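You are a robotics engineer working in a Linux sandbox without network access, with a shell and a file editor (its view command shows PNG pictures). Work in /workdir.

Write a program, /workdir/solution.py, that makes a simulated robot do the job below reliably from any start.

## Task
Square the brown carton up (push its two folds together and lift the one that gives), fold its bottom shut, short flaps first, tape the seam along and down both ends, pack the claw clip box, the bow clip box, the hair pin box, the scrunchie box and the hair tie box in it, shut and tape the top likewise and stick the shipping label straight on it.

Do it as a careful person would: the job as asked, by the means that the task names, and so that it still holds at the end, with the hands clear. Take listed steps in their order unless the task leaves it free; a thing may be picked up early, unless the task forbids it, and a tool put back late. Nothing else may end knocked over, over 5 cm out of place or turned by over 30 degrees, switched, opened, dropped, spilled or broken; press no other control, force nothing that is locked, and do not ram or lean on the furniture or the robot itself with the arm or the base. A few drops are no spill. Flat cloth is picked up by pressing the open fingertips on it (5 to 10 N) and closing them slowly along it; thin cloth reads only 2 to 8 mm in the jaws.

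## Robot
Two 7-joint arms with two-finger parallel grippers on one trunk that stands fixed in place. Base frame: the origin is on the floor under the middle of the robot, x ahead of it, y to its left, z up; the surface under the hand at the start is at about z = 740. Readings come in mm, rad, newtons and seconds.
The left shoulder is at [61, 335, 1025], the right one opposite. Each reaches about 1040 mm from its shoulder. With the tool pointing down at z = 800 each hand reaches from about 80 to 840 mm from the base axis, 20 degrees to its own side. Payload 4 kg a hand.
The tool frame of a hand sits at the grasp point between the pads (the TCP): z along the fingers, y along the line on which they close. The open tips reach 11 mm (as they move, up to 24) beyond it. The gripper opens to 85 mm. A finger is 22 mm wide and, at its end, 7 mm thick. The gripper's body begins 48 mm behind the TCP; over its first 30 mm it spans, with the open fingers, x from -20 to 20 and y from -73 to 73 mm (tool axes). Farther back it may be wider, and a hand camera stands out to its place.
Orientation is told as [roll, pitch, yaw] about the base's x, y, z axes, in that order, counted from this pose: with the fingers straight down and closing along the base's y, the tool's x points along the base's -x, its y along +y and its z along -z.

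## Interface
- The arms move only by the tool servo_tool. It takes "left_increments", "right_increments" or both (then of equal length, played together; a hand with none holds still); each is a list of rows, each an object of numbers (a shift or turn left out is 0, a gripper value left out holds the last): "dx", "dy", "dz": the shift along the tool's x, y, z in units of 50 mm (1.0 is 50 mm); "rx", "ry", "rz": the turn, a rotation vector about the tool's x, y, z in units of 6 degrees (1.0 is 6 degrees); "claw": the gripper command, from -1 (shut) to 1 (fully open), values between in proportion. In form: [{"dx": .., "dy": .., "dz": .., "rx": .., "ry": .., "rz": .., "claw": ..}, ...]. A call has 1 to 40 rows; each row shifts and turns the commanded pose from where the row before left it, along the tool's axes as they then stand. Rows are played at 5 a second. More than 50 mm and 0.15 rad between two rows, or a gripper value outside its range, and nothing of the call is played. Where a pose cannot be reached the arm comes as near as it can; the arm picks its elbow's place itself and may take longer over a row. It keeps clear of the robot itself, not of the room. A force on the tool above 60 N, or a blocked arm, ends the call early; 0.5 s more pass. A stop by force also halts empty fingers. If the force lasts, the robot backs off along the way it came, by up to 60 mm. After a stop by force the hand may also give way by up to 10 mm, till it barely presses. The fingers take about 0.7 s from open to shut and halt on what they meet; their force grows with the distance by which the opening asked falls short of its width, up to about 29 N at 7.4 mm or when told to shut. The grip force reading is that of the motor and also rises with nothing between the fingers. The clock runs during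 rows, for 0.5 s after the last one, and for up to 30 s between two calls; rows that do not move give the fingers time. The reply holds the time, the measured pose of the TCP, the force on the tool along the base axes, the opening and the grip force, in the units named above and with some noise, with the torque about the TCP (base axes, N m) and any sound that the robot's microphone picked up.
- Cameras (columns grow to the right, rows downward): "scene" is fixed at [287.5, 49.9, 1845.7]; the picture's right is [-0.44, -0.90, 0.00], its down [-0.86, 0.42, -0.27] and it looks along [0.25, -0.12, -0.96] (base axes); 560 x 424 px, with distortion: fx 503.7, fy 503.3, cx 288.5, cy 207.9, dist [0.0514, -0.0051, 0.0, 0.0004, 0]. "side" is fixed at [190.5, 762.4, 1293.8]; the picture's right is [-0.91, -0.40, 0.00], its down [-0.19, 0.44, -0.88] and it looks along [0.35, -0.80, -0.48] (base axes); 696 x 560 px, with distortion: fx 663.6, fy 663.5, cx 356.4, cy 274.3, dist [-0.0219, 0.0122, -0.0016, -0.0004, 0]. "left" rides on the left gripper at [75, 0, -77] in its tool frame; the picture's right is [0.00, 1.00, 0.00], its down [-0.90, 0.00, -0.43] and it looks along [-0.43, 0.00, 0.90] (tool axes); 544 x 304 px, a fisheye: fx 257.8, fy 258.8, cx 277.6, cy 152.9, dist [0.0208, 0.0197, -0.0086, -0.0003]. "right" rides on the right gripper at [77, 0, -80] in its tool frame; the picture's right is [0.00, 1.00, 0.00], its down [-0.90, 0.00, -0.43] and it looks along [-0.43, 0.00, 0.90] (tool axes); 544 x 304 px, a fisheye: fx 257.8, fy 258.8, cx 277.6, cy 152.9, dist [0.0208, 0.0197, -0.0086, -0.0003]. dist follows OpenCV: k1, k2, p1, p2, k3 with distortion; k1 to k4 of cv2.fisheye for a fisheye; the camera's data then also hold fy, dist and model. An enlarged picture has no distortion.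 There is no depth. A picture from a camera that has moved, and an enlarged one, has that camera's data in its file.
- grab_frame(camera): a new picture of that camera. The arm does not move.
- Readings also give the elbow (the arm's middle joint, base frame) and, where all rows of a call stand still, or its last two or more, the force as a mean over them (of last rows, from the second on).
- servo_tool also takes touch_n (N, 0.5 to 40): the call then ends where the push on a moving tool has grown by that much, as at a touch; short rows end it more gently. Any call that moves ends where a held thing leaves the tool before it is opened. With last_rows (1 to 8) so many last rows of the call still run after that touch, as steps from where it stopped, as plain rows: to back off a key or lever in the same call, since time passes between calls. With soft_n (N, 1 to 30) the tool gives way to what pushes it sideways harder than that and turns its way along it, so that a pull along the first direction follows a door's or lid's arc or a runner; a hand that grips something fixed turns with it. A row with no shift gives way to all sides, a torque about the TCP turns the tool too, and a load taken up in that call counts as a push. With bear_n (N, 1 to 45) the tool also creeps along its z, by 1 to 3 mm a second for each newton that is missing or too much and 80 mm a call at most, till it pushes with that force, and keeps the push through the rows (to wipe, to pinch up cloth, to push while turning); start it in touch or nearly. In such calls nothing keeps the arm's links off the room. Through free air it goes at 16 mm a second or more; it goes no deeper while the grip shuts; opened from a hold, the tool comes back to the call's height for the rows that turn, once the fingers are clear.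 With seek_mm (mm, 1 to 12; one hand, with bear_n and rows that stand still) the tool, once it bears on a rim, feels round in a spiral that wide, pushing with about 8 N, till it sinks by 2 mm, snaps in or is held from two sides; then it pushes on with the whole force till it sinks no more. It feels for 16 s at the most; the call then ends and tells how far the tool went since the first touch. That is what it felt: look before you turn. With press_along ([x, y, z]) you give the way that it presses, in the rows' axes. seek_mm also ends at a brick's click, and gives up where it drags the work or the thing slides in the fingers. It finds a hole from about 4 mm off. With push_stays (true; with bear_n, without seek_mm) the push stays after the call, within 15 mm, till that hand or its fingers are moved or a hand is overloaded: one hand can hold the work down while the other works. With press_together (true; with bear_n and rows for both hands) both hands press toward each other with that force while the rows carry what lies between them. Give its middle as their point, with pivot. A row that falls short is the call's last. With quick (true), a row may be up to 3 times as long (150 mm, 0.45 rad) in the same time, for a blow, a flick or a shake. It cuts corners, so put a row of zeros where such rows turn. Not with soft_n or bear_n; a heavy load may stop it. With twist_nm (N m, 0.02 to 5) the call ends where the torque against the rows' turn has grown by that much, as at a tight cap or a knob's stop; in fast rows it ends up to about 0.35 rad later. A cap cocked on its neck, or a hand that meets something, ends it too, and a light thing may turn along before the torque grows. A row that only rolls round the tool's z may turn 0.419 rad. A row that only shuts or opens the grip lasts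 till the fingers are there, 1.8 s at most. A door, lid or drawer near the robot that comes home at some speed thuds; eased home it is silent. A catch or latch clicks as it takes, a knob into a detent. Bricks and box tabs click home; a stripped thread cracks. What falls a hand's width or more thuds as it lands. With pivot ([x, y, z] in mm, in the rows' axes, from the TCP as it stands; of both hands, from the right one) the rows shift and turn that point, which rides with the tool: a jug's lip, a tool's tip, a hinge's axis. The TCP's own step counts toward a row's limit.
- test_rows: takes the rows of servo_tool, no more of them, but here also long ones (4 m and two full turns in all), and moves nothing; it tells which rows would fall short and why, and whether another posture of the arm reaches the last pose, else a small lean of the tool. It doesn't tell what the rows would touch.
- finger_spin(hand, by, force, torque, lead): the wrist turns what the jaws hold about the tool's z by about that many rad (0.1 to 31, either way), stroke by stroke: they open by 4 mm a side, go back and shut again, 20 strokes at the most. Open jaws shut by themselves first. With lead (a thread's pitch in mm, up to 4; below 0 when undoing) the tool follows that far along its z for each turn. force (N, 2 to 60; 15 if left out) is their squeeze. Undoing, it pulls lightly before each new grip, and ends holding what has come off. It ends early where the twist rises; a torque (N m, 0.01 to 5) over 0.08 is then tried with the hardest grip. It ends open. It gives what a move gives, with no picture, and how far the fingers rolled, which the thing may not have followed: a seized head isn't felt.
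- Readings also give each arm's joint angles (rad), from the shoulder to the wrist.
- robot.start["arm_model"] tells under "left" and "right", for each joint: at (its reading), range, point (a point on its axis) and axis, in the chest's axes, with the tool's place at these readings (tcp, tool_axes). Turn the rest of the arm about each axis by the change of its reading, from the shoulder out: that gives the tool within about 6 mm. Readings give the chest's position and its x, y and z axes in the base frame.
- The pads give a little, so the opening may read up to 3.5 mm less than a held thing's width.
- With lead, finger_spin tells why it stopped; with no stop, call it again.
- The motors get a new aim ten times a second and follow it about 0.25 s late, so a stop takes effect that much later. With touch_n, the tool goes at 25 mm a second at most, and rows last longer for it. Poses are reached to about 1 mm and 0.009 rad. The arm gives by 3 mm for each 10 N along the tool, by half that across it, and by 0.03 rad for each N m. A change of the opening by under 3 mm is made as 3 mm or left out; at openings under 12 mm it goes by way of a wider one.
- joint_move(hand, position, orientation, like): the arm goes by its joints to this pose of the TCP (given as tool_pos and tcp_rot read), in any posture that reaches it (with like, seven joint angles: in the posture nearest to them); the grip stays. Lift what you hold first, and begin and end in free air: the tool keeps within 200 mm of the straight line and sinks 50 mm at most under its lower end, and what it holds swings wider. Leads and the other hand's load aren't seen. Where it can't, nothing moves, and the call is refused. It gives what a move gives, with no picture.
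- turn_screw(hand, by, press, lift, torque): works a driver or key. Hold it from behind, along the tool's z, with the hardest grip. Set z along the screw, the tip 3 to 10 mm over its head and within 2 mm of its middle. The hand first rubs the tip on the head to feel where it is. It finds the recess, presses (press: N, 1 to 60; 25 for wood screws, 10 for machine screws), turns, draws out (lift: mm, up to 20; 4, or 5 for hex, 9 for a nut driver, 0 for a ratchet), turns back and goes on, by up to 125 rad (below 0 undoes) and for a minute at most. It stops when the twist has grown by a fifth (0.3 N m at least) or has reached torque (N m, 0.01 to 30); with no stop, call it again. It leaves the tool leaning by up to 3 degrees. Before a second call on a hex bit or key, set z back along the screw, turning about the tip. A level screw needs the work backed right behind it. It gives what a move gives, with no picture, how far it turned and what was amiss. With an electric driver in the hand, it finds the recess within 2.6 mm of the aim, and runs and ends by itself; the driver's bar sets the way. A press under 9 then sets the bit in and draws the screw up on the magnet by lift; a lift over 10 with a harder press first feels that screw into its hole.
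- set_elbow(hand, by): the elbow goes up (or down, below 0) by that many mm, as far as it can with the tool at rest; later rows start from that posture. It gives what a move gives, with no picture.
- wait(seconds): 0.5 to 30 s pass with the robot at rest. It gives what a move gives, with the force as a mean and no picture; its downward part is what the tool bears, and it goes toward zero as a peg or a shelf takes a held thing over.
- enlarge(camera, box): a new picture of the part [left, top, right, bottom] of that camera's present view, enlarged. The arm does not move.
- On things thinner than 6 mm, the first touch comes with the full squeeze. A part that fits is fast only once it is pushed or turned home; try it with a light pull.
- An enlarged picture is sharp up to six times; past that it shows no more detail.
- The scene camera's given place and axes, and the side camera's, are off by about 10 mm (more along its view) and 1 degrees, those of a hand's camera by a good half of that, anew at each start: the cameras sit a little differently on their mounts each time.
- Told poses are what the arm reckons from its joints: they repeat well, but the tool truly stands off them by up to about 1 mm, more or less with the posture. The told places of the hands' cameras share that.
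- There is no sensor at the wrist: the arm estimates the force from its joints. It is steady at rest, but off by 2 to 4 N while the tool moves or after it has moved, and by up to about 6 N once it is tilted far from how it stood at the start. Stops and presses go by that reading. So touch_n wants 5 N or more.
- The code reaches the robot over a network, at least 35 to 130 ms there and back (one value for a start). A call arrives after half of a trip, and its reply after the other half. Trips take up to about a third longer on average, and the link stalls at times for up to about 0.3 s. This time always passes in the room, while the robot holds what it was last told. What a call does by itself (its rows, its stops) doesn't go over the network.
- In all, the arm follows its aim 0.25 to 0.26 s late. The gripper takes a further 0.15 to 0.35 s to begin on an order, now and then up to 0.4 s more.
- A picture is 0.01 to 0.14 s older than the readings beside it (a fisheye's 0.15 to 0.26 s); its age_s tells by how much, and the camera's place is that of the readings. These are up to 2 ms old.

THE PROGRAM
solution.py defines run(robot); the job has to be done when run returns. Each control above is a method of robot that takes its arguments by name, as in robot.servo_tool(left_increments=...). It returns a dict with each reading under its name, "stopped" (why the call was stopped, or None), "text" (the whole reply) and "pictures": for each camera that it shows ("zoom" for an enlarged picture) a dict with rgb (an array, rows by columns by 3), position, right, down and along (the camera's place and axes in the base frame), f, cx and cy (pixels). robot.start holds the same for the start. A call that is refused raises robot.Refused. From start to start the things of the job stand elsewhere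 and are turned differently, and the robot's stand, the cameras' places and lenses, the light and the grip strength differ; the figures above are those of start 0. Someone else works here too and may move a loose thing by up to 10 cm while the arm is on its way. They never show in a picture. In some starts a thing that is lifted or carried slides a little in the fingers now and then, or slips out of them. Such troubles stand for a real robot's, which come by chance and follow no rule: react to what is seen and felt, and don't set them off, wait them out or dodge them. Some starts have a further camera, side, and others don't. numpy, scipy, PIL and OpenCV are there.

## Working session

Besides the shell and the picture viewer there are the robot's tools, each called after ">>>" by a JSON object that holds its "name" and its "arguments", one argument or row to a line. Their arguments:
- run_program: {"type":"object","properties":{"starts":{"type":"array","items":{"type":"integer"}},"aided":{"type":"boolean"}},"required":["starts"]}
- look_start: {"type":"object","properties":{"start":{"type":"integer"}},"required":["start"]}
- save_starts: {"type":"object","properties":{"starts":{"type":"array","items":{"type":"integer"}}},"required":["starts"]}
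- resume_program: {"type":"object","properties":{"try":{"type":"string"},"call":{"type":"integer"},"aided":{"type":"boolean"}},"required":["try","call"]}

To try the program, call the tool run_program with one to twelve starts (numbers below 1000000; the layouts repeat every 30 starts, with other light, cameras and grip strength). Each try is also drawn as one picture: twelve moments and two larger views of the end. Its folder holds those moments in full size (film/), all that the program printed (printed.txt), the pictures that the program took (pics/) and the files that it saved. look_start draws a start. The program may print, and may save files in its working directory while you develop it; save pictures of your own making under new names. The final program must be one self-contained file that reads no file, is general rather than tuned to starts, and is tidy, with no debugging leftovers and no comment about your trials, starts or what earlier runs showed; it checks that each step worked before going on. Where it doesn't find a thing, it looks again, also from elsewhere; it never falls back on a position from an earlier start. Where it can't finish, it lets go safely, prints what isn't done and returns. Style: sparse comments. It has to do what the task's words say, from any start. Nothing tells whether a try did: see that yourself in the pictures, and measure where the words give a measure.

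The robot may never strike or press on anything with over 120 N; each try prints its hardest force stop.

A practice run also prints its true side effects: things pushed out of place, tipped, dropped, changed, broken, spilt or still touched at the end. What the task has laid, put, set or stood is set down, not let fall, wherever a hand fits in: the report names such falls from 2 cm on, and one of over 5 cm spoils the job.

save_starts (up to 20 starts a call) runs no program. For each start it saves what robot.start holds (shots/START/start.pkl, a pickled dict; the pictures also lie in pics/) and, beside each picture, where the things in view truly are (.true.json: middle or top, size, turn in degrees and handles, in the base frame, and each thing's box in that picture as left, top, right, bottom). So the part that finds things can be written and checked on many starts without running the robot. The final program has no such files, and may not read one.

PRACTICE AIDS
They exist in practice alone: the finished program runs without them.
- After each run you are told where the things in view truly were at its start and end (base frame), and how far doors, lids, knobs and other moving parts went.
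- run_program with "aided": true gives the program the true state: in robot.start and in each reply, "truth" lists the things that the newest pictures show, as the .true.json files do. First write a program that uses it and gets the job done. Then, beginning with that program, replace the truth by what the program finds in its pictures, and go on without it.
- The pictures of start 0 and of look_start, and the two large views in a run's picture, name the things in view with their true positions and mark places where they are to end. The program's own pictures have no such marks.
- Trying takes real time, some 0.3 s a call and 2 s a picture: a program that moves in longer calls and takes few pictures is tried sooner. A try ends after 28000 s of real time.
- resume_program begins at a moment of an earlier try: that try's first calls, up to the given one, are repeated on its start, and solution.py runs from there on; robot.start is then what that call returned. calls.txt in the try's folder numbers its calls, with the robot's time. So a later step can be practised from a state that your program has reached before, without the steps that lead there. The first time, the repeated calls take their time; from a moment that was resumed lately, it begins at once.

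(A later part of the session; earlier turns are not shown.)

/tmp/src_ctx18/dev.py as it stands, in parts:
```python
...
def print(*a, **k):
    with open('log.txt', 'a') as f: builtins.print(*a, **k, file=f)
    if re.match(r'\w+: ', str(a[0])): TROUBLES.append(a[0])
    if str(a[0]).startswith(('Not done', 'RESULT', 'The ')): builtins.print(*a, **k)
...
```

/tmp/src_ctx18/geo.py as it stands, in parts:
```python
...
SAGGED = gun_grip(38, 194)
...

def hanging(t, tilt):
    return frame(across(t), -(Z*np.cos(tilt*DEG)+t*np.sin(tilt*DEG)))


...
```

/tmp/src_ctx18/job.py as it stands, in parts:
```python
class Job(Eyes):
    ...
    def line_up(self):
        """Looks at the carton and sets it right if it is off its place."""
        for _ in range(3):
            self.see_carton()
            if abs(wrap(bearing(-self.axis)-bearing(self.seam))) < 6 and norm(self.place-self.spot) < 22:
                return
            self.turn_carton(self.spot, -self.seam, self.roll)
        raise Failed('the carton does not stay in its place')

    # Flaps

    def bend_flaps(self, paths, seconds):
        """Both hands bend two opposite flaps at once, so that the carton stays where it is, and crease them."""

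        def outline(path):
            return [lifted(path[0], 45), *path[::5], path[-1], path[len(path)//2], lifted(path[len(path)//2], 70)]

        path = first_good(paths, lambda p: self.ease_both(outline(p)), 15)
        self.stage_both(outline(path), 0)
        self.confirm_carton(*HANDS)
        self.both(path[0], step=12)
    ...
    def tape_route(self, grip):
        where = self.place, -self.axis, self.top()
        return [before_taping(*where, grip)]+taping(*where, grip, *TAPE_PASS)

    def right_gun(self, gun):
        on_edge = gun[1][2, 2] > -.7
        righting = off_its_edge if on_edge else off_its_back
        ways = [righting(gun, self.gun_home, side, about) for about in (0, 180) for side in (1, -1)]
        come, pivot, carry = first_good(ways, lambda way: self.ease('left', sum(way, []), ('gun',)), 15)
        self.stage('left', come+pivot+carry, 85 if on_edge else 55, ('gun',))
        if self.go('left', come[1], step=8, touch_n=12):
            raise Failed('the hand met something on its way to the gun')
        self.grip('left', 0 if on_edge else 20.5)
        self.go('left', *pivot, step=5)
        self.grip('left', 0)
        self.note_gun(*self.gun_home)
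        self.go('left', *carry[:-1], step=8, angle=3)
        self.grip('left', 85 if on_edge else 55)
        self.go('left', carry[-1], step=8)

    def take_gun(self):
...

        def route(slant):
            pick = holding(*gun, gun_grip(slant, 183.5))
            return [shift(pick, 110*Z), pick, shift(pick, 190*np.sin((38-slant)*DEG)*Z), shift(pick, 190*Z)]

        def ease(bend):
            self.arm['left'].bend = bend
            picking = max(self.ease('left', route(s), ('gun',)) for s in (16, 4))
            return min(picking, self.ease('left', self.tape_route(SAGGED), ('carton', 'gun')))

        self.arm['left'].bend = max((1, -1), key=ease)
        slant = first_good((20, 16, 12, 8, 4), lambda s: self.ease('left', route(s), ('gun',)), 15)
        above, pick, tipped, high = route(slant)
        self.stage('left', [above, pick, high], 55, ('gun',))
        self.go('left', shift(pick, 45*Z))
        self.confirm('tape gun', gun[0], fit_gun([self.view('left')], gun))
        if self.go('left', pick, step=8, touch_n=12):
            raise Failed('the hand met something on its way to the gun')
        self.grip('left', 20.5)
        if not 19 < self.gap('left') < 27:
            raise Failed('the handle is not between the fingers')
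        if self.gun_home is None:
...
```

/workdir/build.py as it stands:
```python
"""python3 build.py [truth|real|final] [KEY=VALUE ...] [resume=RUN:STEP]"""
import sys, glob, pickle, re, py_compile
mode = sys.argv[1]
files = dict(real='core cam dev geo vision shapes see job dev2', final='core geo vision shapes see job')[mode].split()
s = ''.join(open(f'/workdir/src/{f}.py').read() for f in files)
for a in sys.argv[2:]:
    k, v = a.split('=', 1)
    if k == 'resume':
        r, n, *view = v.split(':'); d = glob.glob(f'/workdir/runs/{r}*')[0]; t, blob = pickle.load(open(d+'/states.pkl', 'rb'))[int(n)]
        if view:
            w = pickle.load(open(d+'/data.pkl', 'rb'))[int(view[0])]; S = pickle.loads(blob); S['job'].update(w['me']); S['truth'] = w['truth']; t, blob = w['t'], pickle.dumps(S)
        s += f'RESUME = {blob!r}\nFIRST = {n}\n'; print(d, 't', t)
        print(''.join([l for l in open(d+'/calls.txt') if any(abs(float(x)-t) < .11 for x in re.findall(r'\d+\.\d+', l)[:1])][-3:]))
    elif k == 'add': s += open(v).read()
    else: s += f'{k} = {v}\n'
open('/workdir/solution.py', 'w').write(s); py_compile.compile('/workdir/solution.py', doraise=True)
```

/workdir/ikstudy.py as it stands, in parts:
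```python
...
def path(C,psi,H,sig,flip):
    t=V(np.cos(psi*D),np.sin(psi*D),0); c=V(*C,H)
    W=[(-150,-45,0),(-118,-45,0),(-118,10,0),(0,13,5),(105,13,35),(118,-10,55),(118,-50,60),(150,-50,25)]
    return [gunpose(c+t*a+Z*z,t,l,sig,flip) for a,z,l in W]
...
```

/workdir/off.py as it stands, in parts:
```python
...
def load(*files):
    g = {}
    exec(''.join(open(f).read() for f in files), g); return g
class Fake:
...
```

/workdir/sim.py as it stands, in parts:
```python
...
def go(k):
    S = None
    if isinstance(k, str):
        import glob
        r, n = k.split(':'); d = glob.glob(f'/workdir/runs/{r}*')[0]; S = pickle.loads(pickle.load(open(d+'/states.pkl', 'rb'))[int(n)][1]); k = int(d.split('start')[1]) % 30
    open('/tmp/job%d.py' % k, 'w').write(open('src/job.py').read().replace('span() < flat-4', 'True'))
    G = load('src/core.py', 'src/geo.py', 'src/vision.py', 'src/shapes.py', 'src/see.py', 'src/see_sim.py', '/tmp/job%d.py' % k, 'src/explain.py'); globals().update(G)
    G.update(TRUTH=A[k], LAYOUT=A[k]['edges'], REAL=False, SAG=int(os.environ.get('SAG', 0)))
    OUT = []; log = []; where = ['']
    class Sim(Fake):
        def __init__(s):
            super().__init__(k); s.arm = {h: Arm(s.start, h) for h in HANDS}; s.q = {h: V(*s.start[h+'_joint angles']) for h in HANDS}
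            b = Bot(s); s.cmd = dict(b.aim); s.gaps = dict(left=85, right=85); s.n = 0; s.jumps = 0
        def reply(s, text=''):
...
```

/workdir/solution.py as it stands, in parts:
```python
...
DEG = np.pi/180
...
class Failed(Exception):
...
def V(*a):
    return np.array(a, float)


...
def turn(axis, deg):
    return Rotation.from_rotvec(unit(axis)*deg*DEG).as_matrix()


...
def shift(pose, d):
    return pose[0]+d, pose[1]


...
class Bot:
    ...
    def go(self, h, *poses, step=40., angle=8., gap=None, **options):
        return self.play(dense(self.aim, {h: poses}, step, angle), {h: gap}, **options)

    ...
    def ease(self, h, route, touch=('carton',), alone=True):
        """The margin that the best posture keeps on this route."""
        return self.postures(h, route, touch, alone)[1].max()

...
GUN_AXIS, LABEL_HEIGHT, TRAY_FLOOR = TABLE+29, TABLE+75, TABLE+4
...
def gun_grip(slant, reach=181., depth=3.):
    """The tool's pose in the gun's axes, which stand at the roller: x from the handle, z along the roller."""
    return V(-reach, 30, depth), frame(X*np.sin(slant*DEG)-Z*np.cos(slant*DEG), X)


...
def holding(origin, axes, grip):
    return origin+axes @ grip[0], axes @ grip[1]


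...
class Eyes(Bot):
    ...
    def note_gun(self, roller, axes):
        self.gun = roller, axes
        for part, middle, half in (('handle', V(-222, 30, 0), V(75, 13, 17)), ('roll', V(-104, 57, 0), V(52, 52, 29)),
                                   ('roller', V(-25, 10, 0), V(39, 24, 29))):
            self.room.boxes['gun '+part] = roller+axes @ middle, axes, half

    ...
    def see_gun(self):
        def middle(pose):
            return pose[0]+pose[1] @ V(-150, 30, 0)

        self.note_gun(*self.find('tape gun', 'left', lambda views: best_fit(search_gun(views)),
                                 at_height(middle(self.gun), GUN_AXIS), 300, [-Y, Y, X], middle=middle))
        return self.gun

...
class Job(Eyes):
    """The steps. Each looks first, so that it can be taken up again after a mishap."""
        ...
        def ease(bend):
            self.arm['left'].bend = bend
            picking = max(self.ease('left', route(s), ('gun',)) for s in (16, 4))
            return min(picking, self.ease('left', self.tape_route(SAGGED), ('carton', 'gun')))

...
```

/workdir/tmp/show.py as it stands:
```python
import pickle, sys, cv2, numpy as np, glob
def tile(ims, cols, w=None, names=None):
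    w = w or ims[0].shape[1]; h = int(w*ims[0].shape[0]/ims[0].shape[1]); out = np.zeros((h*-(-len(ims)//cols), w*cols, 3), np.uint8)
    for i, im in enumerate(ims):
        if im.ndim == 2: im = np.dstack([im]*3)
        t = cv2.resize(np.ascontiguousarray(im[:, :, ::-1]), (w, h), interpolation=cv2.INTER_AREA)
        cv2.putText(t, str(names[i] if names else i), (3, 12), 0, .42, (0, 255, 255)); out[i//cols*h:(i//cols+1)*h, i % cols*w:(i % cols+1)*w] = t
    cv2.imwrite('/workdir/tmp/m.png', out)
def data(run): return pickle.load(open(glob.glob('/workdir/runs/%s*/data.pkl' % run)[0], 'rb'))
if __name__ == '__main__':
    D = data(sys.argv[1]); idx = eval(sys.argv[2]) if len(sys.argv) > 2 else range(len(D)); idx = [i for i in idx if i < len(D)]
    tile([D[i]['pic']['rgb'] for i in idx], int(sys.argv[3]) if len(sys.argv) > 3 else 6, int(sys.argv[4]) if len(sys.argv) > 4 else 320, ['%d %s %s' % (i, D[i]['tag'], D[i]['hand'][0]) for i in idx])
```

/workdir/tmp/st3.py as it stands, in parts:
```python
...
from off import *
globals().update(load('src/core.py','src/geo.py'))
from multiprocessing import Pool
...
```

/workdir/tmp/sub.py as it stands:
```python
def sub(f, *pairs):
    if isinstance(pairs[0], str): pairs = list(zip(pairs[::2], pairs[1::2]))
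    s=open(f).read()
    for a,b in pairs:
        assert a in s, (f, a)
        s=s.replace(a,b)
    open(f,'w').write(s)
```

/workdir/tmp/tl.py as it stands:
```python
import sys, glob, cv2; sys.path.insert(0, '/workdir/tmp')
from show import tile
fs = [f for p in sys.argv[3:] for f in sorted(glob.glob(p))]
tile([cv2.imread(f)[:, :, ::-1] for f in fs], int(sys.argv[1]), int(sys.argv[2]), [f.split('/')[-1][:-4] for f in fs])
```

```bash
cd /workdir && cat off.py; sed -n 60,100p sim.py; python3 - <<'E'
import json,glob
for f in glob.glob('shots/501/pics/*.true.json'):
    d=json.load(open(f))
    L=d if isinstance(d,list) else d.get('things',d)
    for t in L:
        if 'gun' in str(t): print(f,t)
E
cat src/dev2.py | head -120; cat src/see_sim.py | head -60; sed -n '1051,1062p;1119,1156p' solution.py
```

```text
import pickle, json, sys, types
def load(*files):
    g = {}
    exec(''.join(open(f).read() for f in files), g); return g
class Fake:
    class Refused(Exception): pass
    def __init__(s, k): s.start = pickle.load(open(f'/workdir/shots/{k}/start.pkl', 'rb'))
def truth(k):
    import glob
    T = {}
    for f in sorted(glob.glob(f'/workdir/shots/{k}/pics/*.true.json')):
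        for t in json.load(open(f))['things']: T[t['name']] = t
    return T
        except Failed:
            if sum(f.name == 'stage' for f in traceback.extract_stack()) > 1: raise
            log.append(('/'.join(w.split('/')[-2:]), h[0], 'X', why())); Q, m = self.postures(h, a[0], ('carton',), True)
            self.jump(h, Q[m.argmax()]); return 0
        if m < int(os.environ.get('LIM', 8)): log.append((w.split('/')[-1], h[0], int(m), why()))
        return m
    Bot.stage = stage; Arm.bend = 0
    def attempt(self, step, *args, times=1): return step(*args)
    Job.attempt = attempt
    s = Sim(); J = Job(s); end = 'ok'
    steps = J.steps()[:int(os.environ.get('LAST', 99))]
    if S:
        J.__dict__.update(S['job']); J.room.__dict__.update(S['room']); steps = J.steps()[int(n):int(n)+int(os.environ.get('N', 1))]; J.random = np.random.default_rng(int(os.environ.get('SEED', 0)))
        for h in HANDS: J.arm[h].__dict__.update(S['arm'][h]); s.arm[h].__dict__.update(S['arm'][h]); s.q[h] = J.joints(h); s.cmd[h] = J.aim[h]
    if os.environ.get('HOOK'): G.update(J=J, S=s, OUT=OUT); exec(open(os.environ['HOOK']).read(), G); steps = steps if S else J.steps()
    try: [step[1](*step[2:]) for step in steps]
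    except Failed as e: end = 'FAIL %s' % e
    if OUT: return "%d %s %s %s" % (k, end, " ".join(OUT), " ".join(":".join(map(str, l)) for l in log))
    return '%2d %s calls %d jumps %d spot %s %s' % (k, end, s.n, s.jumps, str(J.work_place()[0][:2])+' %.0f' % bearing(J.work_place()[1]), ' '.join(':'.join(map(str, l)) for l in log))
if __name__ == '__main__':
    from multiprocessing import Pool
    with Pool(2) as p:
        for r in p.imap(go, [a if ':' in a else int(a) for a in sys.argv[1:]] or range(30)): print(r, flush=True)

import sys, traceback
from copy import deepcopy
Arm.bend = 0
DATA = []; STATES = {}; RESUME = None; LAST = 99; FIRST = 0; SHOT = [0]
_view = Job.view
SKIP = ('robot', 'last', 'arm', 'room', 'random', 'views', 'steps', 'attempt')
def _dev_view(self, h):
    v = _view(self, h); names = [f.name for f in traceback.extract_stack()]
    tag = [n for n in names if n.startswith(('see_', 'survey', 'confirm', 'seam_is'))] or [names[-2]]
    DATA.append(dict(tag=tag[-1], hand=h, pic=LASTPIC[0], pose=self.pose(h), gap=self.gap(h), t=self.last['t'], truth=deepcopy(TRUTH), seen=list(SEEN),
                     me={k: deepcopy(v) for k, v in self.__dict__.items() if k not in SKIP}))
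    return v
Job.view = _dev_view
_best = best_fit
def best_fit(*a):
    r = _best(*a); AGREE.append(r[1]); return r
AGREE = []
def I(v): return str([int(round(x)) for x in np.ravel(v)]).replace(' ', '')
def _errors(self, name, a, r):
    T = TRUTH; n = 'brown carton '
    if name == 'see_carton':
        s = 'roll %d %s yaw %.0f shear %.0f flaps %s' % (self.roll, I(self.place[:2]), bearing(self.axis), self.shear, I(self.flaps))
        if n+'back wall' in SEEN and n[:-1] in SEEN:
            side = 'bottom' if self.roll < 180 else 'top'; c = T[n[:-1]]
            s += ' err %s %.1f true %.0f %s' % (I((self.place-(V(*c['centre'])+T[n+'back wall']['centre'])/2)[:2]), wrap(bearing(self.axis)-c['yaw'], 180), T.get(n+'left wall', {'now': 0})['now'], I([T.get(n+k+' '+side+' flap', {'now': 0})['now'] for k in ('left', 'right', 'front', 'back')]))
        return s
    if name == 'see_gun':
        h = r[0]+r[1] @ V(-235, 30, 0); g = T.get('blue tape gun')
        return '%s up %s' % (I(h), I(r[1][2]*10))+(' err %s %.1f tilt %d' % (I(h-g['handles'][0]), wrap(bearing(r[1][:, 0])-g['yaw']), g['tilt']) if g else '')
    if name == 'see_grip':
        p, R = self.pose('left'); p0, R0 = self.in_hand; s0 = np.arcsin(R0[0, 2])/DEG; s = '%.1f %s gap %.1f' % (s0, p0, self.gap('left')); g = T.get('blue tape gun')
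        if g:
            A = R @ R0.T; h, m = (V(*g['handles'][0])-p) @ A, (V(*g['centre'])-p) @ A
            sag = np.arctan2(h[2]-m[2], m[0]-h[0])/DEG; m = m @ turn(Y, sag); s += ' true %.1f %.1f %.1f' % (s0+sag, m[0]+142, -m[2])
        return s
    if name == 'see_box':
        b = T.get(a[0]); return '%s up %s' % (I(r[0]), I(r[1][2]*10))+(' err %s %.0f tilt %d' % (I(r[0]-b['centre']), wrap(bearing(r[1][:, 0])-b['yaw'], 90), b['tilt']) if b else '')
    if name == 'see_label':
        b = T.get('shipping label'); return I(r[0])+(' err %s %.1f' % (I(r[0]-b['centre']), wrap(bearing(r[1][:, 0])-b['yaw']-90)) if b else '')
    if name == 'see_pinch':
        b = TRUTH.get('shipping label'); m, A = held(self.pose('left'), r); return 'moved %s %.1f' % (I(r[0]-a[0][0]), rotvec(r[1] @ a[0][1].T)[2]/DEG)+(' err %s %.1f tilt %d' % (I((m-b['centre']) @ frame(Z, A[:, 0])), wrap(bearing(A[:, 0])-b['yaw']-90), b['tilt']) if b else '')
    if name == 'see_laid_label':
        b = TRUTH.get('shipping label'); return 'none' if not r else 'off %s' % I((r[0]-label_place(self.place, -self.axis)) @ frame(Z, -self.axis))+(' err %s' % I(r[0]-b['centre']) if b else '')
    if name == 'survey': return 'edge %.0f wall %.0f mounts %s' % (self.room.edge, self.room.wall, [m[0] for m in self.mount.values()])
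    if name == 'confirm': return '%s %s %.2f' % (a[0], I(a[2][0][0]-a[1]), a[2][1])+(' sh %.0f' % a[2][0][3] if a[0] == 'carton' else '')
    return str(r)
def _log(name):
    f = getattr(Job, name)
    def g(self, *a, **k):
        n = len(DATA); del AGREE[:]
        if name == 'confirm': print('    confirm', _errors(self, name, a, 0)); return f(self, *a)
        r = f(self, *a, **k); print('    %s @%d%s' % (name, n, '+%d' % (len(DATA)-n) if len(DATA)-n > 1 else ''), _errors(self, name, a, r), I(np.array(AGREE)*100)); return r
    g.__name__ = name; setattr(Job, name, g)
for _n in 'see_carton see_gun see_grip see_box see_label see_pinch see_laid_label survey confirm seam_is_taped'.split(): _log(_n)
def shot(b, name):
    SHOT[0] += 1
    try: zoom_at(b, 'side' if 'side' in CAMS else 'scene', at_height(b.place, 830), 260, 'z%02d_%s' % (SHOT[0], name))
    except Exception as e: print('no shot', e)
def _watch(name):
    f = getattr(Job, name)
    def g(self, *a, **k):
        try: return f(self, *a, **k)
        except Failed: raise
        except Exception: print(traceback.format_exc()); raise
        finally:
            if WATCH: shot(self, name)
            state(self, name, bool(WATCH))
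    g.__name__ = name; setattr(Job, name, g)
WATCH = 0
for _n in 'survey square_up push_folds set_creases turn_carton spread_long_flaps fold_short_flaps fold_long_flaps hold_seam take_gun run_tape put_gun_back pack take_label stick_label'.split(): _watch(_n)
def run(robot):
    global CAMS
    if RESUME:
        d = pickle.loads(RESUME); b = Job.__new__(Job); b.carrying = set(); b.reserved = NO_LOAD; b.__dict__.update(d['job']); b.robot = robot; TRUTH.update(d['truth']); CAMS = d['cams']
        b.arm = {h: Arm.__new__(Arm) for h in HANDS}; b.room = Room(); b.room.__dict__.update(d['room'])
        for h in HANDS: b.arm[h].__dict__.update(d['arm'][h])
        b.wait(.5)
        for h in HANDS:
            if norm(b.lag(h)) > 3 and norm(b.force(h)) < 5: print('RESYNC', h, b.lag(h)); b.aim[h] = b.pose(h)
    else:
        b = Job(robot); CAMS = list(robot.start['pictures'])
        for t in robot.start.get('truth', []): TRUTH[t['name']] = t
    steps = b.steps(); count = [FIRST]; attempt = b.attempt
    def dev_attempt(step, *a, **k):
        if count[0] < len(steps):
            STATES[count[0]] = (b.last['t'], pickle.dumps(dict(job={k: v for k, v in b.__dict__.items() if k not in ('robot', 'arm', 'room', 'steps', 'attempt', 'views')}, truth=TRUTH, cams=CAMS, room=b.room.__dict__, arm={h: b.arm[h].__dict__ for h in HANDS})))
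            print('#%d' % count[0], steps[count[0]][0], 't=%.0f' % b.last['t']); count[0] += 1
        return attempt(step, *a, **k)
    b.attempt = dev_attempt; b.steps = lambda: steps[FIRST:LAST]
    t0 = time.time()
    try: b.work(); print('RESULT %.0f s real, %d troubles: %s' % (time.time()-t0, len(TROUBLES), '; '.join(t[:70] for t in TROUBLES[:4])))
    finally:
        pickle.dump(DATA, open('data.pkl', 'wb')); pickle.dump(STATES, open('states.pkl', 'wb'))

def fit_gun(views, pose, *a, **k): return pose, 1
def fit_box(views, name, pose, *a): return pose, 1
def fit_label(views, pose, *a): return pose, 1
def fit_carton(views, *a): return a, 1
def stands_out(*a): return V(1, 1)
def wood_tint(v): return 0
def fit_mount(v): c = TRUTH['brown carton']; return np.r_[(V(*c['centre'])+75*heading(c['yaw']))[:2], c['yaw'], np.zeros(6)], 1
def largest(v, z, name): return 0, V(*TRUTH['brown carton' if name == 'card' else name]['centre'])
def table_corners(v): return V(LAYOUT[0], LAYOUT[1], 0), 0
def find_leaflet(v): l = TRUTH['carton leaflet']; R = turn(Z, l['yaw']); return (at_height(l['centre'], TABLE)-96*R[:, 1], R), 1
def find_tray(v): t = TRUTH['white order tray']; return at_height(t['centre'], 0), t['yaw']
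def search_label(v): l = TRUTH['shipping label']; yield (V(*l['centre']), turn(Z, l['yaw']+90)), 1
def search_gun(v): g = TRUTH['blue tape gun']; G = turn(Z, g['yaw']); yield (at_height(g['handles'][0], GUN_AXIS)+G @ V(235, -30, 0), G), 1
def search_box(v, name, f): b = TRUTH[name]; yield (V(*b['centre']), turn(Z, b['yaw'])), 1
def search_carton(v, place, axis, rolls, shear, flaps): yield (place, axis, rolls[0], shear, flaps), 1
class NoView:
    def settle(s, *a): pass
    def within(s, *a): return s
class Eyes(Eyes):
    asked = ()
    def view(self, h): v = NoView(); v.pose = self.pose(h); return v
    def is_packed(self, name):
        self.see_carton('right'); self.asked += (name,); return self.asked.count(name) > 1
def search_gun(views):
    for over, rise, height in GUN_LIES:
        handles = [(middle, yaw+way) for area, middle, yaw, width in patches(chart(views, TABLE+height+14, 'blue') > .4)
                   if area > 900 and width < 50 for way in (0, 180)]
        rolls = chart(views, TABLE+50, 'blue', 'tape', 'card')
        handles.sort(key=lambda h: -rolls[norm(MAP-h[0]-135*heading(h[1])) < 60].sum())
        for handle, yaw in handles[:2]:
            R = turn(Z, yaw) @ turn(Y, -rise) @ turn(X, over)
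            pose = at_height(handle, TABLE+height)-R @ GUN_HANDLE.mean(0), R
            yield fit_gun(views, pose, spread=FALLEN if over else ON_TABLE)


    def view(self, h):
        self.wait(.5)
        view = View(self.call('grab_frame', camera=h)['pictures'][h], self.pose(h), self.gap(h))
        if h in self.mount:
            view.settle(*self.mount[h])
        return view

    def look(self, h, target, along, distance, ups):
        other = HANDS[h == 'left']
        if norm((self.aim[other][0]-target)[:2]) < 330:
            self.park(other)
        self.stage(h, self.choose(h, [[viewpoint(target, along, distance, up)] for up in ups], ()), 85, ())
        return self.view(h)

    def find(self, name, h, search, target, distance, ups, along=-Z, middle=lambda found: found[0], good=GOOD):
        """Looks again, from elsewhere, until the thing is plainly seen near the picture's middle."""
        self.views = []
        for k in range(6):
            with suppress(NoWay):
                self.views = [self.look(h, target, along, distance, ups[k:]+ups[:k])]+self.views[:2]
                found, agree = search(self.views)
                if agree > .6:
                    off, target = norm((middle(found)-target)[:2]), at_height(middle(found), target[2])
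                    if agree > max(GOOD, good-.03*k) and off < 60:
                        return found
                else:
                    distance = 420
            along = .35*heading(100+140*k)-Z
        raise Failed(f'the {name} is not plainly seen')

    def confirm(self, name, place, fitted, within=11):
        found, agree = fitted
        if agree < .7 or norm((found[0]-place)[:2]) > within:
            raise Failed(f'the {name} is not where it was')
        return found

    # The first look round
```

```bash
cd /workdir && grep -n "GUN_PARTS\|GUN_HANDLE\|GUN_LIES\|^GUN" -A3 solution.py | sed -n 1,50p; cat > tmp/gunmap.py <<'E'
import os; os.environ['OMP_NUM_THREADS']='1'
import sys; sys.path.insert(0,'/workdir')
from off import *
G=load('/workdir/solution.py'); globals().update(G)
J=Job(Fake(501))
def route(gun, slant):
    pick = holding(*gun, gun_grip(slant, 183.5))
    return [shift(pick, 110*Z), pick, shift(pick, 190*np.sin((38-slant)*DEG)*Z), shift(pick, 190*Z)]
def gun_at(x,y,yaw):
    R=turn(Z,yaw); return V(x,y,GUN_AXIS)+R@V(142,-45,0),R
for x,y,yaw in [(274,247,20),(300,247,20),(330,247,20),(360,247,0),(300,330,0),(330,330,0),(360,330,0),(300,150,0),(330,150,0),(360,150,0),(330,250,-30)]:
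    g=gun_at(x,y,yaw); s=''
    for bend in (1,-1):
        J.arm['left'].bend=bend
        s+=' | '+' '.join('%4.0f'%J.ease('left',route(g,sl),('gun',)) for sl in (20,12,4,-10,-20,-35))
    print(x,y,yaw,s, holding(*g,gun_grip(0))[0].round())
E
python3 tmp/gunmap.py; python3 - <<'E'
import pickle
A=pickle.load(open('/workdir/tmp/layouts.pkl','rb'))
for k in range(30):
    g=A[k]['blue tape gun']; print(k,[round(v) for v in g['centre'][:2]],round(g['yaw']),'edge',round(A[k]['edges'][0]),end='; ')
E
```

```text
530:GUN_AXIS, LABEL_HEIGHT, TRAY_FLOOR = TABLE+29, TABLE+75, TABLE+4
531-BOXES = {'claw clip box': V(85, 46, 34), 'bow clip box': V(80, 50, 26), 'hair pin box': V(70, 36, 20),
532-         'scrunchie box': V(54, 54, 34), 'hair tie box': V(75, 40, 28)}
533-# Two stacks in the middle, clear of the short flaps' swing: how far aside, at what height, and whether held by its length.
--
1017:GUN_HANDLE, GUN_ROLL = block((-294, -165), (19, 41), (-15, 15)), drum(-102, 56, 54.3, (-25, 25))
1018:GUN_NOSE = np.r_[drum(0, 0, 12.5, (-25, 25)), block([-102], (2, 4), (-25, 25))]
1019-# How the gun can come to lie: its turn about the handle, the rise of its nose, and the handle's height.
1020:GUN_LIES = (0, 0, 29), (180, 6, 21), (-90, -25, 131), (-90, 20, 34), (90, 6, 17)
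1021-
1022-
1023-def fit_gun(views, pose, ground=('wood',), **freedom):
--
1027:    parts = [[GUN_HANDLE, hub], [GUN_HANDLE, face]] if abs(facing) > .5 else [[GUN_HANDLE], [GUN_HANDLE, GUN_ROLL, GUN_NOSE]]
1028-    layers = (('blue',), (*ground, 'tape')), ((), ground), (('blue', 'tape'), ())
1029:    return fit_body(views, layers, parts+[[GUN_HANDLE, GUN_ROLL, GUN_NOSE]], pose, **freedom)
1030-
1031-
1032-def best_fit(fits, enough=.92):
--
1052:    for over, rise, height in GUN_LIES:
1053-        handles = [(middle, yaw+way) for area, middle, yaw, width in patches(chart(views, TABLE+height+14, 'blue') > .4)
1054-                   if area > 900 and width < 50 for way in (0, 180)]
1055-        rolls = chart(views, TABLE+50, 'blue', 'tape', 'card')
--
1059:            pose = at_height(handle, TABLE+height)-R @ GUN_HANDLE.mean(0), R
1060-            yield fit_gun(views, pose, spread=FALLEN if over else ON_TABLE)
1061-
1062-
274 247 20  | -4709 -3796 -2179   15   46   93 | -5036 -3001 -2233   15   45   92 [242. 220. 772.]
300 247 20  | -6902 -2342 -540   34   66  100 | -4372 -2377 -574   34   65   94 [268. 220. 772.]
330 247 20  | -2338 -697   14   57   89  100 | -2279 -653   14   56   89  100 [298. 220. 772.]
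360 247 0  | -6533 -873   22   77  100   99 | -6512 -835   22   77   92   84 [321. 232. 772.]
300 330 0  | -10881 -7508 -3886   19   58   89 | -10880 -7226 -3879   18   57   81 [261. 315. 772.]
330 330 0  | -8430 -5951 -1688   42   82  100 | -8696 -6636 -1571   40   81   89 [291. 315. 772.]
360 330 0  | -5850 -2658    7   66  100  100 | -5926 -2647    7   65  100   78 [321. 315. 772.]
300 150 0  | -1128    6   28   71  100  100 | -1130    6   27   70  100   99 [261. 135. 772.]
330 150 0  |   -1   20   44   90  100   99 |   -1   20   43   89   92   94 [291. 135. 772.]
360 150 0  |   13   36   62   74  100  100 |   12   35   61  100  100   88 [321. 135. 772.]
330 250 -30  | -7695 -4355 -860   48   87  100 | -7648 -4071 -851   48   87   80 [289. 257. 772.]
0 [596, 210] -3 edge 332; 1 [414, 195] -6 edge 196; 2 [428, 212] 0 edge 208; 3 [484, 188] 1 edge 256; 4 [533, 207] 0 edge 336; 5 [533, 298] 0 edge 264; 6 [440, 233] 4 edge 260; 7 [525, 298] -5 edge 300; 8 [474, 300] -1 edge 304; 9 [449, 284] -2 edge 256; 10 [486, 242] 0 edge 260; 11 [616, 334] -1 edge 396; 12 [534, 199] 0 edge 372; 13 [483, 262] -15 edge 236; 14 [532, 293] -3 edge 292; 15 [419, 201] 9 edge 220; 16 [500, 301] -1 edge 264; 17 [498, 236] 4 edge 240; 18 [551, 283] -1 edge 340; 19 [577, 221] 1 edge 348; 20 [617, 186] 0 edge 404; 21 [436, 284] 0 edge 216; 22 [516, 177] -1 edge 296; 23 [531, 182] -3 edge 296; 24 [538, 341] -2 edge 304; 25 [567, 136] 0 edge 324; 26 [524, 205] 1 edge 360; 27 [417, 138] -3 edge 216; 28 [458, 333] 1 edge 240; 29 [522, 239] 1 edge 344; 
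```

```bash
cd /workdir && cat > tmp/e.py <<'E'
from sub import sub
sub('src/geo.py', '''def hanging(t, tilt):''', '''def along_table(gun, home, side, about):
    """Slides a gun that lies out of the working grip's reach home by its handle."""
    place, R = gun_grip(-20*side, 205)
    pick, rest = (holding(*where, (place, R @ turn(Z, about))) for where in (gun, home))
    return [shift(pick, 110*Z), pick], [pick], [rest, shift(rest, 110*Z)]


def hanging(t, tilt):''')
sub('src/job.py', '''        on_edge = gun[1][2, 2] > -.7
        righting = off_its_edge if on_edge else off_its_back
        ways = [righting(gun, self.gun_home, side, about) for about in (0, 180) for side in (1, -1)]
''', '''        home, facing = self.gun_home or shift(gun, 45*X), gun[1][2, 2]
        on_edge = abs(facing) <= .7
        righting = off_its_edge if on_edge else off_its_back if facing < 0 else along_table
        ways = [righting(gun, home, side, about) for about in (0, 180) for side in (1, -1)]
''')
sub('src/job.py', '''        self.note_gun(*self.gun_home)
        self.go('left', *carry[:-1]''', '''        self.note_gun(*home)
        self.go('left', *carry[:-1]''')
sub('src/job.py', '''        for _ in range(3):
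            gun = self.see_gun()
            if gun[1][2, 2] > .7:
                break
            self.right_gun(gun)
        else:
            raise Failed('the gun does not lie right side up')

        def route(slant):
            pick = holding(*gun, gun_grip(slant, 183.5))
            return [shift(pick, 110*Z), pick, shift(pick, 190*np.sin((38-slant)*DEG)*Z), shift(pick, 190*Z)]

        def ease(bend):
            self.arm['left'].bend = bend
            picking = max(self.ease('left', route(s), ('gun',)) for s in (16, 4))
            return min(picking, self.ease('left', self.tape_route(SAGGED), ('carton', 'gun')))

''', '''
        def route(slant):
            pick = holding(*gun, gun_grip(slant, 183.5))
            return [shift(pick, 110*Z), pick, shift(pick, 190*np.sin((38-slant)*DEG)*Z), shift(pick, 190*Z)]

        def picking():
            return max(self.ease('left', route(s), ('gun',)) for s in (16, 4))

        def ease(bend):
            self.arm['left'].bend = bend
            return min(picking(), self.ease('left', self.tape_route(SAGGED), ('carton', 'gun')))

        for _ in range(4):
            gun = self.see_gun()
            if gun[1][2, 2] > .7 and picking() > -10:
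                break
            self.right_gun(gun)
        else:
            raise Failed('the gun does not lie ready to hand')
''')
E
PYTHONPATH=tmp python3 tmp/e.py; sed -n '1971,1998p' solution.py; sed -n '566,596p;1380,1474p;1513,1524p' solution.py; python3 build.py real LAST=7
```

```text
    def steps(self):
        return [('find the things', self.survey),
                ('square the carton up', self.square_up),
                ('turn it bottom up', self.turn_to, 90),
                ('fold the short bottom flaps', self.fold_short_flaps),
                ('fold the long bottom flaps', self.fold_long_flaps),
                ('tape the bottom', self.tape_seam),
                ('stand it upright', self.turn_to, 270),
                ('spread the top flaps', self.spread_long_flaps),
                *[('pack the '+name, self.pack, name, *place) for name, place in PACKING.items()],
                ('fold the short top flaps', self.fold_short_flaps),
                ('fold the long top flaps', self.fold_long_flaps),
                ('tape the top', self.tape_seam),
                ('stick the label on', self.stick_label),
                ('clear the hands', self.let_go)]

    def work(self):
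        steps = self.steps()
        while steps and self.attempt(*steps[0][1:]):
            steps.pop(0)
        if steps:
            self.pinch = None
            self.attempt(self.let_go)
            print('Not done:', ', '.join(step[0] for step in steps))


def run(robot):
    Job(robot).work()
               if abs(a) == FLAT/2 or abs(b) == 118])
STANCES = [(side, outward) for outward in (0, 10, 20) for side in (1, -1)]


def beside_fold(u, side, outward):
    return turn(u, -outward) @ frame(-Z, side*across(u))


def sliding(places, yaws, reach, side):
    """One hand's poses that press on the flat carton and take it through these places and yaws."""
    path = [at_tip(place+reach*heading(yaw), beside_fold(heading(yaw), side, 0)) for place, yaw in zip(places, yaws)]
    return [shift(path[0], 150*Z), shift(path[0], 20*Z), *lifted(path, 3), shift(path[-1], 150*Z)]


def at_folds(fold, u, stance, angle, press, height=0.):
    """Both hands on the flat carton's folds while the right one rises by angle.

    They start leaning outward, so that the edges of their tips push between the two layers.
    """
    v, upright = across(u), beside_fold(u, *stance)
    fold = fold+Z*stance[1]*.17
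    diagonal = (210+147*np.cos(angle*DEG))*u+147*np.sin(angle*DEG)*Z
    back = np.interp(angle, (60, 90), (15, 38))
    over = turn(v, np.interp(angle, (24, 50, 90), (15, -12, -21)))
    left, right = turn(v, -back) @ upright, over @ upright
    depth = np.interp(angle, (24, 50), (1.5-height, 12))
    return [at_tip(fold+(press-7)*u+(7*np.sin(back*DEG)+np.interp(angle, (24, 50), (height, 1.2)))*Z, left),
            at_tip(fold+diagonal+5*Z+7*over @ u-press*unit(diagonal)+depth*right[:, 2], right)]


def at_right_wall(fold, u, angle, stance):
    def make_room(self):
        """Slides the flat carton until it lies across the robot's front and the hands fit at its folds and flaps."""
        fingers = V(*[(side*(FLAT/2+a), b, z) for side in (1, -1) for a, z in ((5, 30), (23, 5), (30, 30), (38, 55))
                      for b in (-z/2-9, 0, z/2+9)])
        balls = [balls_at(at_folds(-FLAT/2*X, X, (side, 0), 0, -7), Arm.HAND)[0] for side in (1, -1)]
        wrist = V((-73, -325, 440), (-33, -325, 440))
        steps, nearest = np.arange(-96, 97, 6), max(self.room.edge+110, 360)
        moves = V(*[(x, y, yaw) for x in steps for y in steps for yaw in range(-102, -77, 4)])

        def room(points, shifts, yaws):
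            return self.room.distance(placed(points, middle+shifts, yaws), ('table', 'carton')).min(1)

        def room_at_folds(shifts, yaws):
            hands = [self.room.distance(placed(B[:, :3], middle+shifts, yaws), ('table', 'carton'))-B[:, 3] for B in balls]
            better_hand = np.max([free.min(1) for free in hands], 0)
            return np.min([room(fingers, shifts, yaws), room(wrist, shifts, yaws)-55, better_hand], 0)

        for need in (3, 1, -1, -4, -7):
            middle, u = self.place, self.axis
            yaw = bearing(u)
            if abs(yaw+90) < 15 and room_at_folds(0*Z[None], V(yaw))[0] > need and middle[0] > nearest:
                return middle-FLAT/2*u, u
            shifts, yaws = moves*(1, 1, 0), moves[:, 2]
            margin = np.minimum.reduce([room_at_folds(shifts, yaws)-8, room(FLAT_RIM, shifts, yaws)-3,
                                        room(FLAT_RIM, shifts/2, (yaws+yaw)/2)+5, middle[0]+shifts[:, 0]-nearest-15])
            far_right = np.maximum(0, -120-middle[1]-shifts[:, 1])
            best = np.argmax(20*np.minimum(margin, 0)+np.minimum(margin, 20)-.2*norm(shifts)-np.abs(yaws+90)-far_right)
            self.slide_carton(middle+shifts[best], yaws[best])
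            self.see_carton()
        raise Failed('no room beside the folds')

    def slide_carton(self, place, yaw):
        """Its way curves round whatever its corners would sweep."""
        k, steps = np.linspace(0, 1, 13), range(-40, 41, 5)
        yaws, straight = yaw+(1-k)*wrap(bearing(self.axis)-yaw), np.linspace(self.place, place, 13)

        def cost(way):
            room = self.room.distance(placed(FLAT_RIM, way, yaws), ('table', 'carton')).min(1)
            return np.exp(-np.r_[room, way[:, 0]-self.room.edge-110]/6).sum()+.01*norm(way-straight).sum()

        places = min((straight+np.outer(np.sin(np.pi*k), (x, y, 0)) for x in steps for y in steps), key=cost)
        routes = [first_good([sliding(places, yaws, reach, side) for side in (1, -1)], lambda route: self.ease(h, route))
                  for h, reach in zip(HANDS, (-150, 130))]
        pairs = list(zip(*routes))
        self.stage_both(pairs, 0)
        self.confirm_carton(*HANDS)
        self.both(pairs[1])
        self.place, self.axis = place, heading(yaw)
        self.both(*pairs[2:-1], step=4)
        self.both(pairs[-1], step=25)

    def push_folds(self):
        fold, u = self.make_room()

        def opening(stance, slide):
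            angles = [*range(28, 50, 2), *range(50, 93, 3), *range(88, 46, -4)]
            slid = np.maximum.accumulate(np.interp(angles, (42, 80), (0, slide)))
            path = [at_folds(fold+s*u, u, stance, a, np.interp(a, (26, 50), (14, 2))) for a, s in zip(angles, slid)]
            away = [shift(path[-1][0], 5*Z-12*u), shift(path[-1][1], 40*u-8*Z)]
            return path+[away, lifted(away, 110)]

        def route(i, stance):
            return [pair[i] for pair in [at_folds(fold, u, stance, 0, -7, z) for z in (130, 0)]+opening(stance, slide)]

        def both_at(*how):
            return [at_folds(fold, u, stance, *how)[i] for i, stance in enumerate(stances)]

        def span():
            return norm(np.subtract(*[p+R[:, 2]*tip_reach(0) for p, R in map(self.pose, HANDS)]))

        slide = first_good(range(0, 111, 10), lambda s: self.hand_room([p[0] for p in opening((1, 0), s)[15:-2]]), 3)
        stances = [first_good(STANCES, lambda s: self.ease(h, route(i, s)), 15) for i, h in enumerate(HANDS)]
        pairs = list(zip(route(0, stances[0]), route(1, stances[1])))
        self.stage_both(pairs, 0)
        self.confirm_carton(*HANDS)
        self.both(both_at(0, -7, 18))
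        if self.both(both_at(0, -7, 1.5), step=4, touch_n=12):
            raise Failed('a finger met something beside the fold')
        for height, press in ((-1.2, 26), (0, 30), (-2, 31)):
            self.both(both_at(0, -7, height), both_at(0, 9, height), both_at(6, 9, height), both_at(6, press, height), step=3)
            flat = span()
            self.both(*[both_at(a, np.interp(a, (14, 26), (press, 14)), height) for a in range(7, 27)])
            if span() < flat-4:
                break
            self.both(both_at(10, 9, height), both_at(0, 5, height), step=5)
        else:
            raise Failed('the folds do not give')
        self.place, self.shear = fold+(slide+165)*u, 38
        self.both(*pairs[2:19])
        # A fingertip that stays caught on top of the fold must not bear down on the rising wall.
        caught = np.clip(self.lag('right')[2], 0, 9)*Z
        self.both(*[(left, shift(right, caught)) for left, right in pairs[19:-2]])
        self.both(pairs[-2], step=8)
        self.both(pairs[-1])

    def square_up(self):
        for _ in range(6):
            self.see_carton()
            if self.shear > 84:
                return
            if self.shear < 20:
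                self.push_folds()
            else:
                self.set_creases()
        raise Failed('the carton does not stay square')

    # Turning
```

View /workdir/runs/109_start502/film.png

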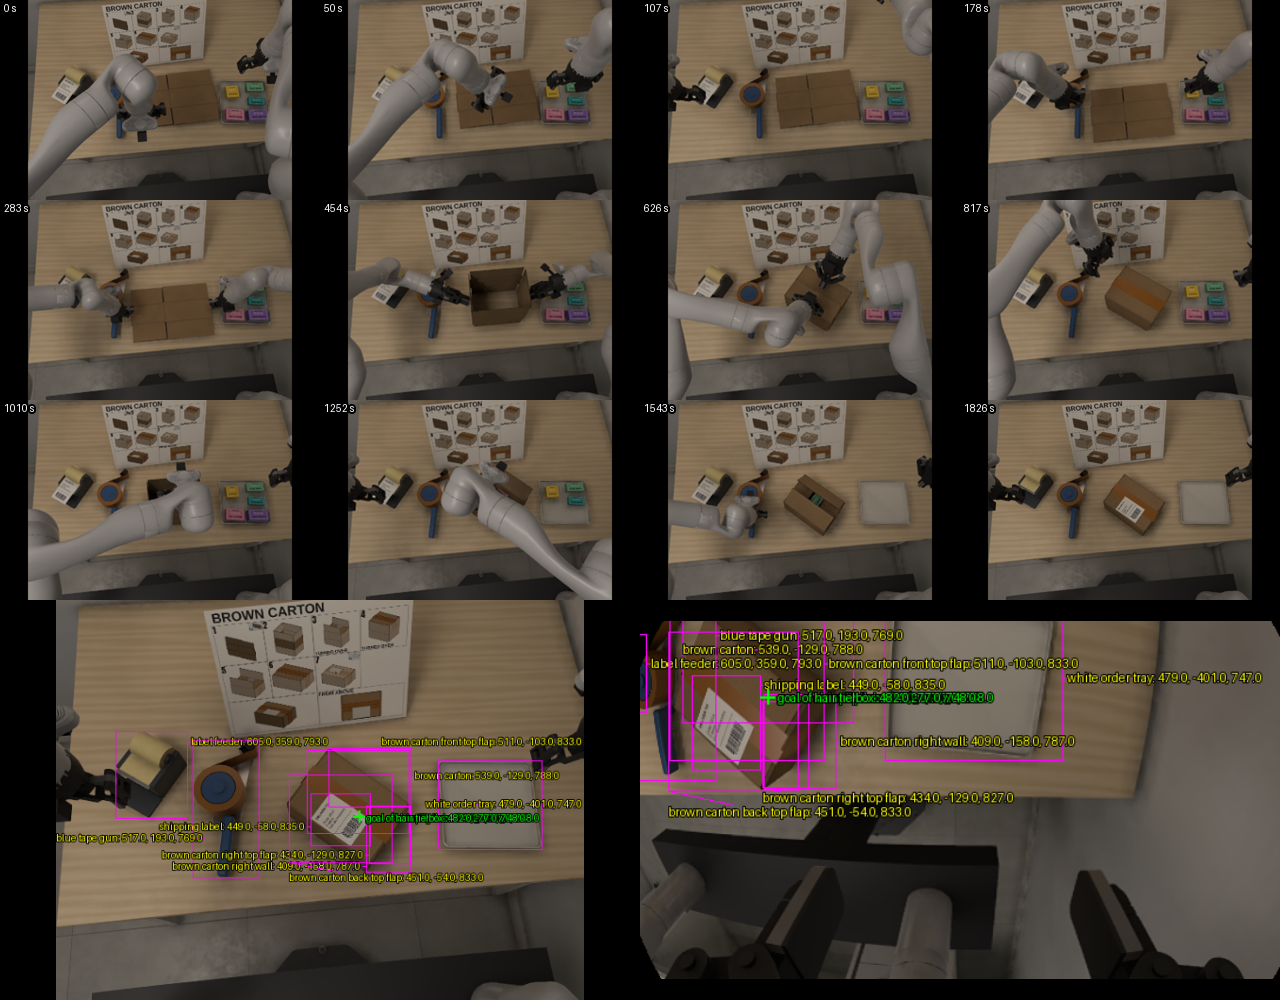

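```bash
cd /workdir && python3 build.py real LAST=6; ls runs/109_start502/pics/*.png | sed -n 15,45p | xargs -n1 basename | tr '\n' ' '; python3 tmp/tl.py 4 340 $(ls runs/109_start502/pics/*.png | sed -n 17,36p)
```

```text
067_right.png 071_right.png 083_left.png 088_left.png 090_right.png 100_left.png 107_left.png 109_right.png 126_left.png 133_left.png 136_right.png 153_left.png 160_left.png 162_right.png 178_left.png 185_left.png 187_right.png 204_left.png 210_left.png 213_right.png 226_left.png 234_right.png 249_left.png 254_left.png 268_left.png 270_right.png 296_left.png 301_left.png 312_left.png 314_right.png 328_left.png 
```

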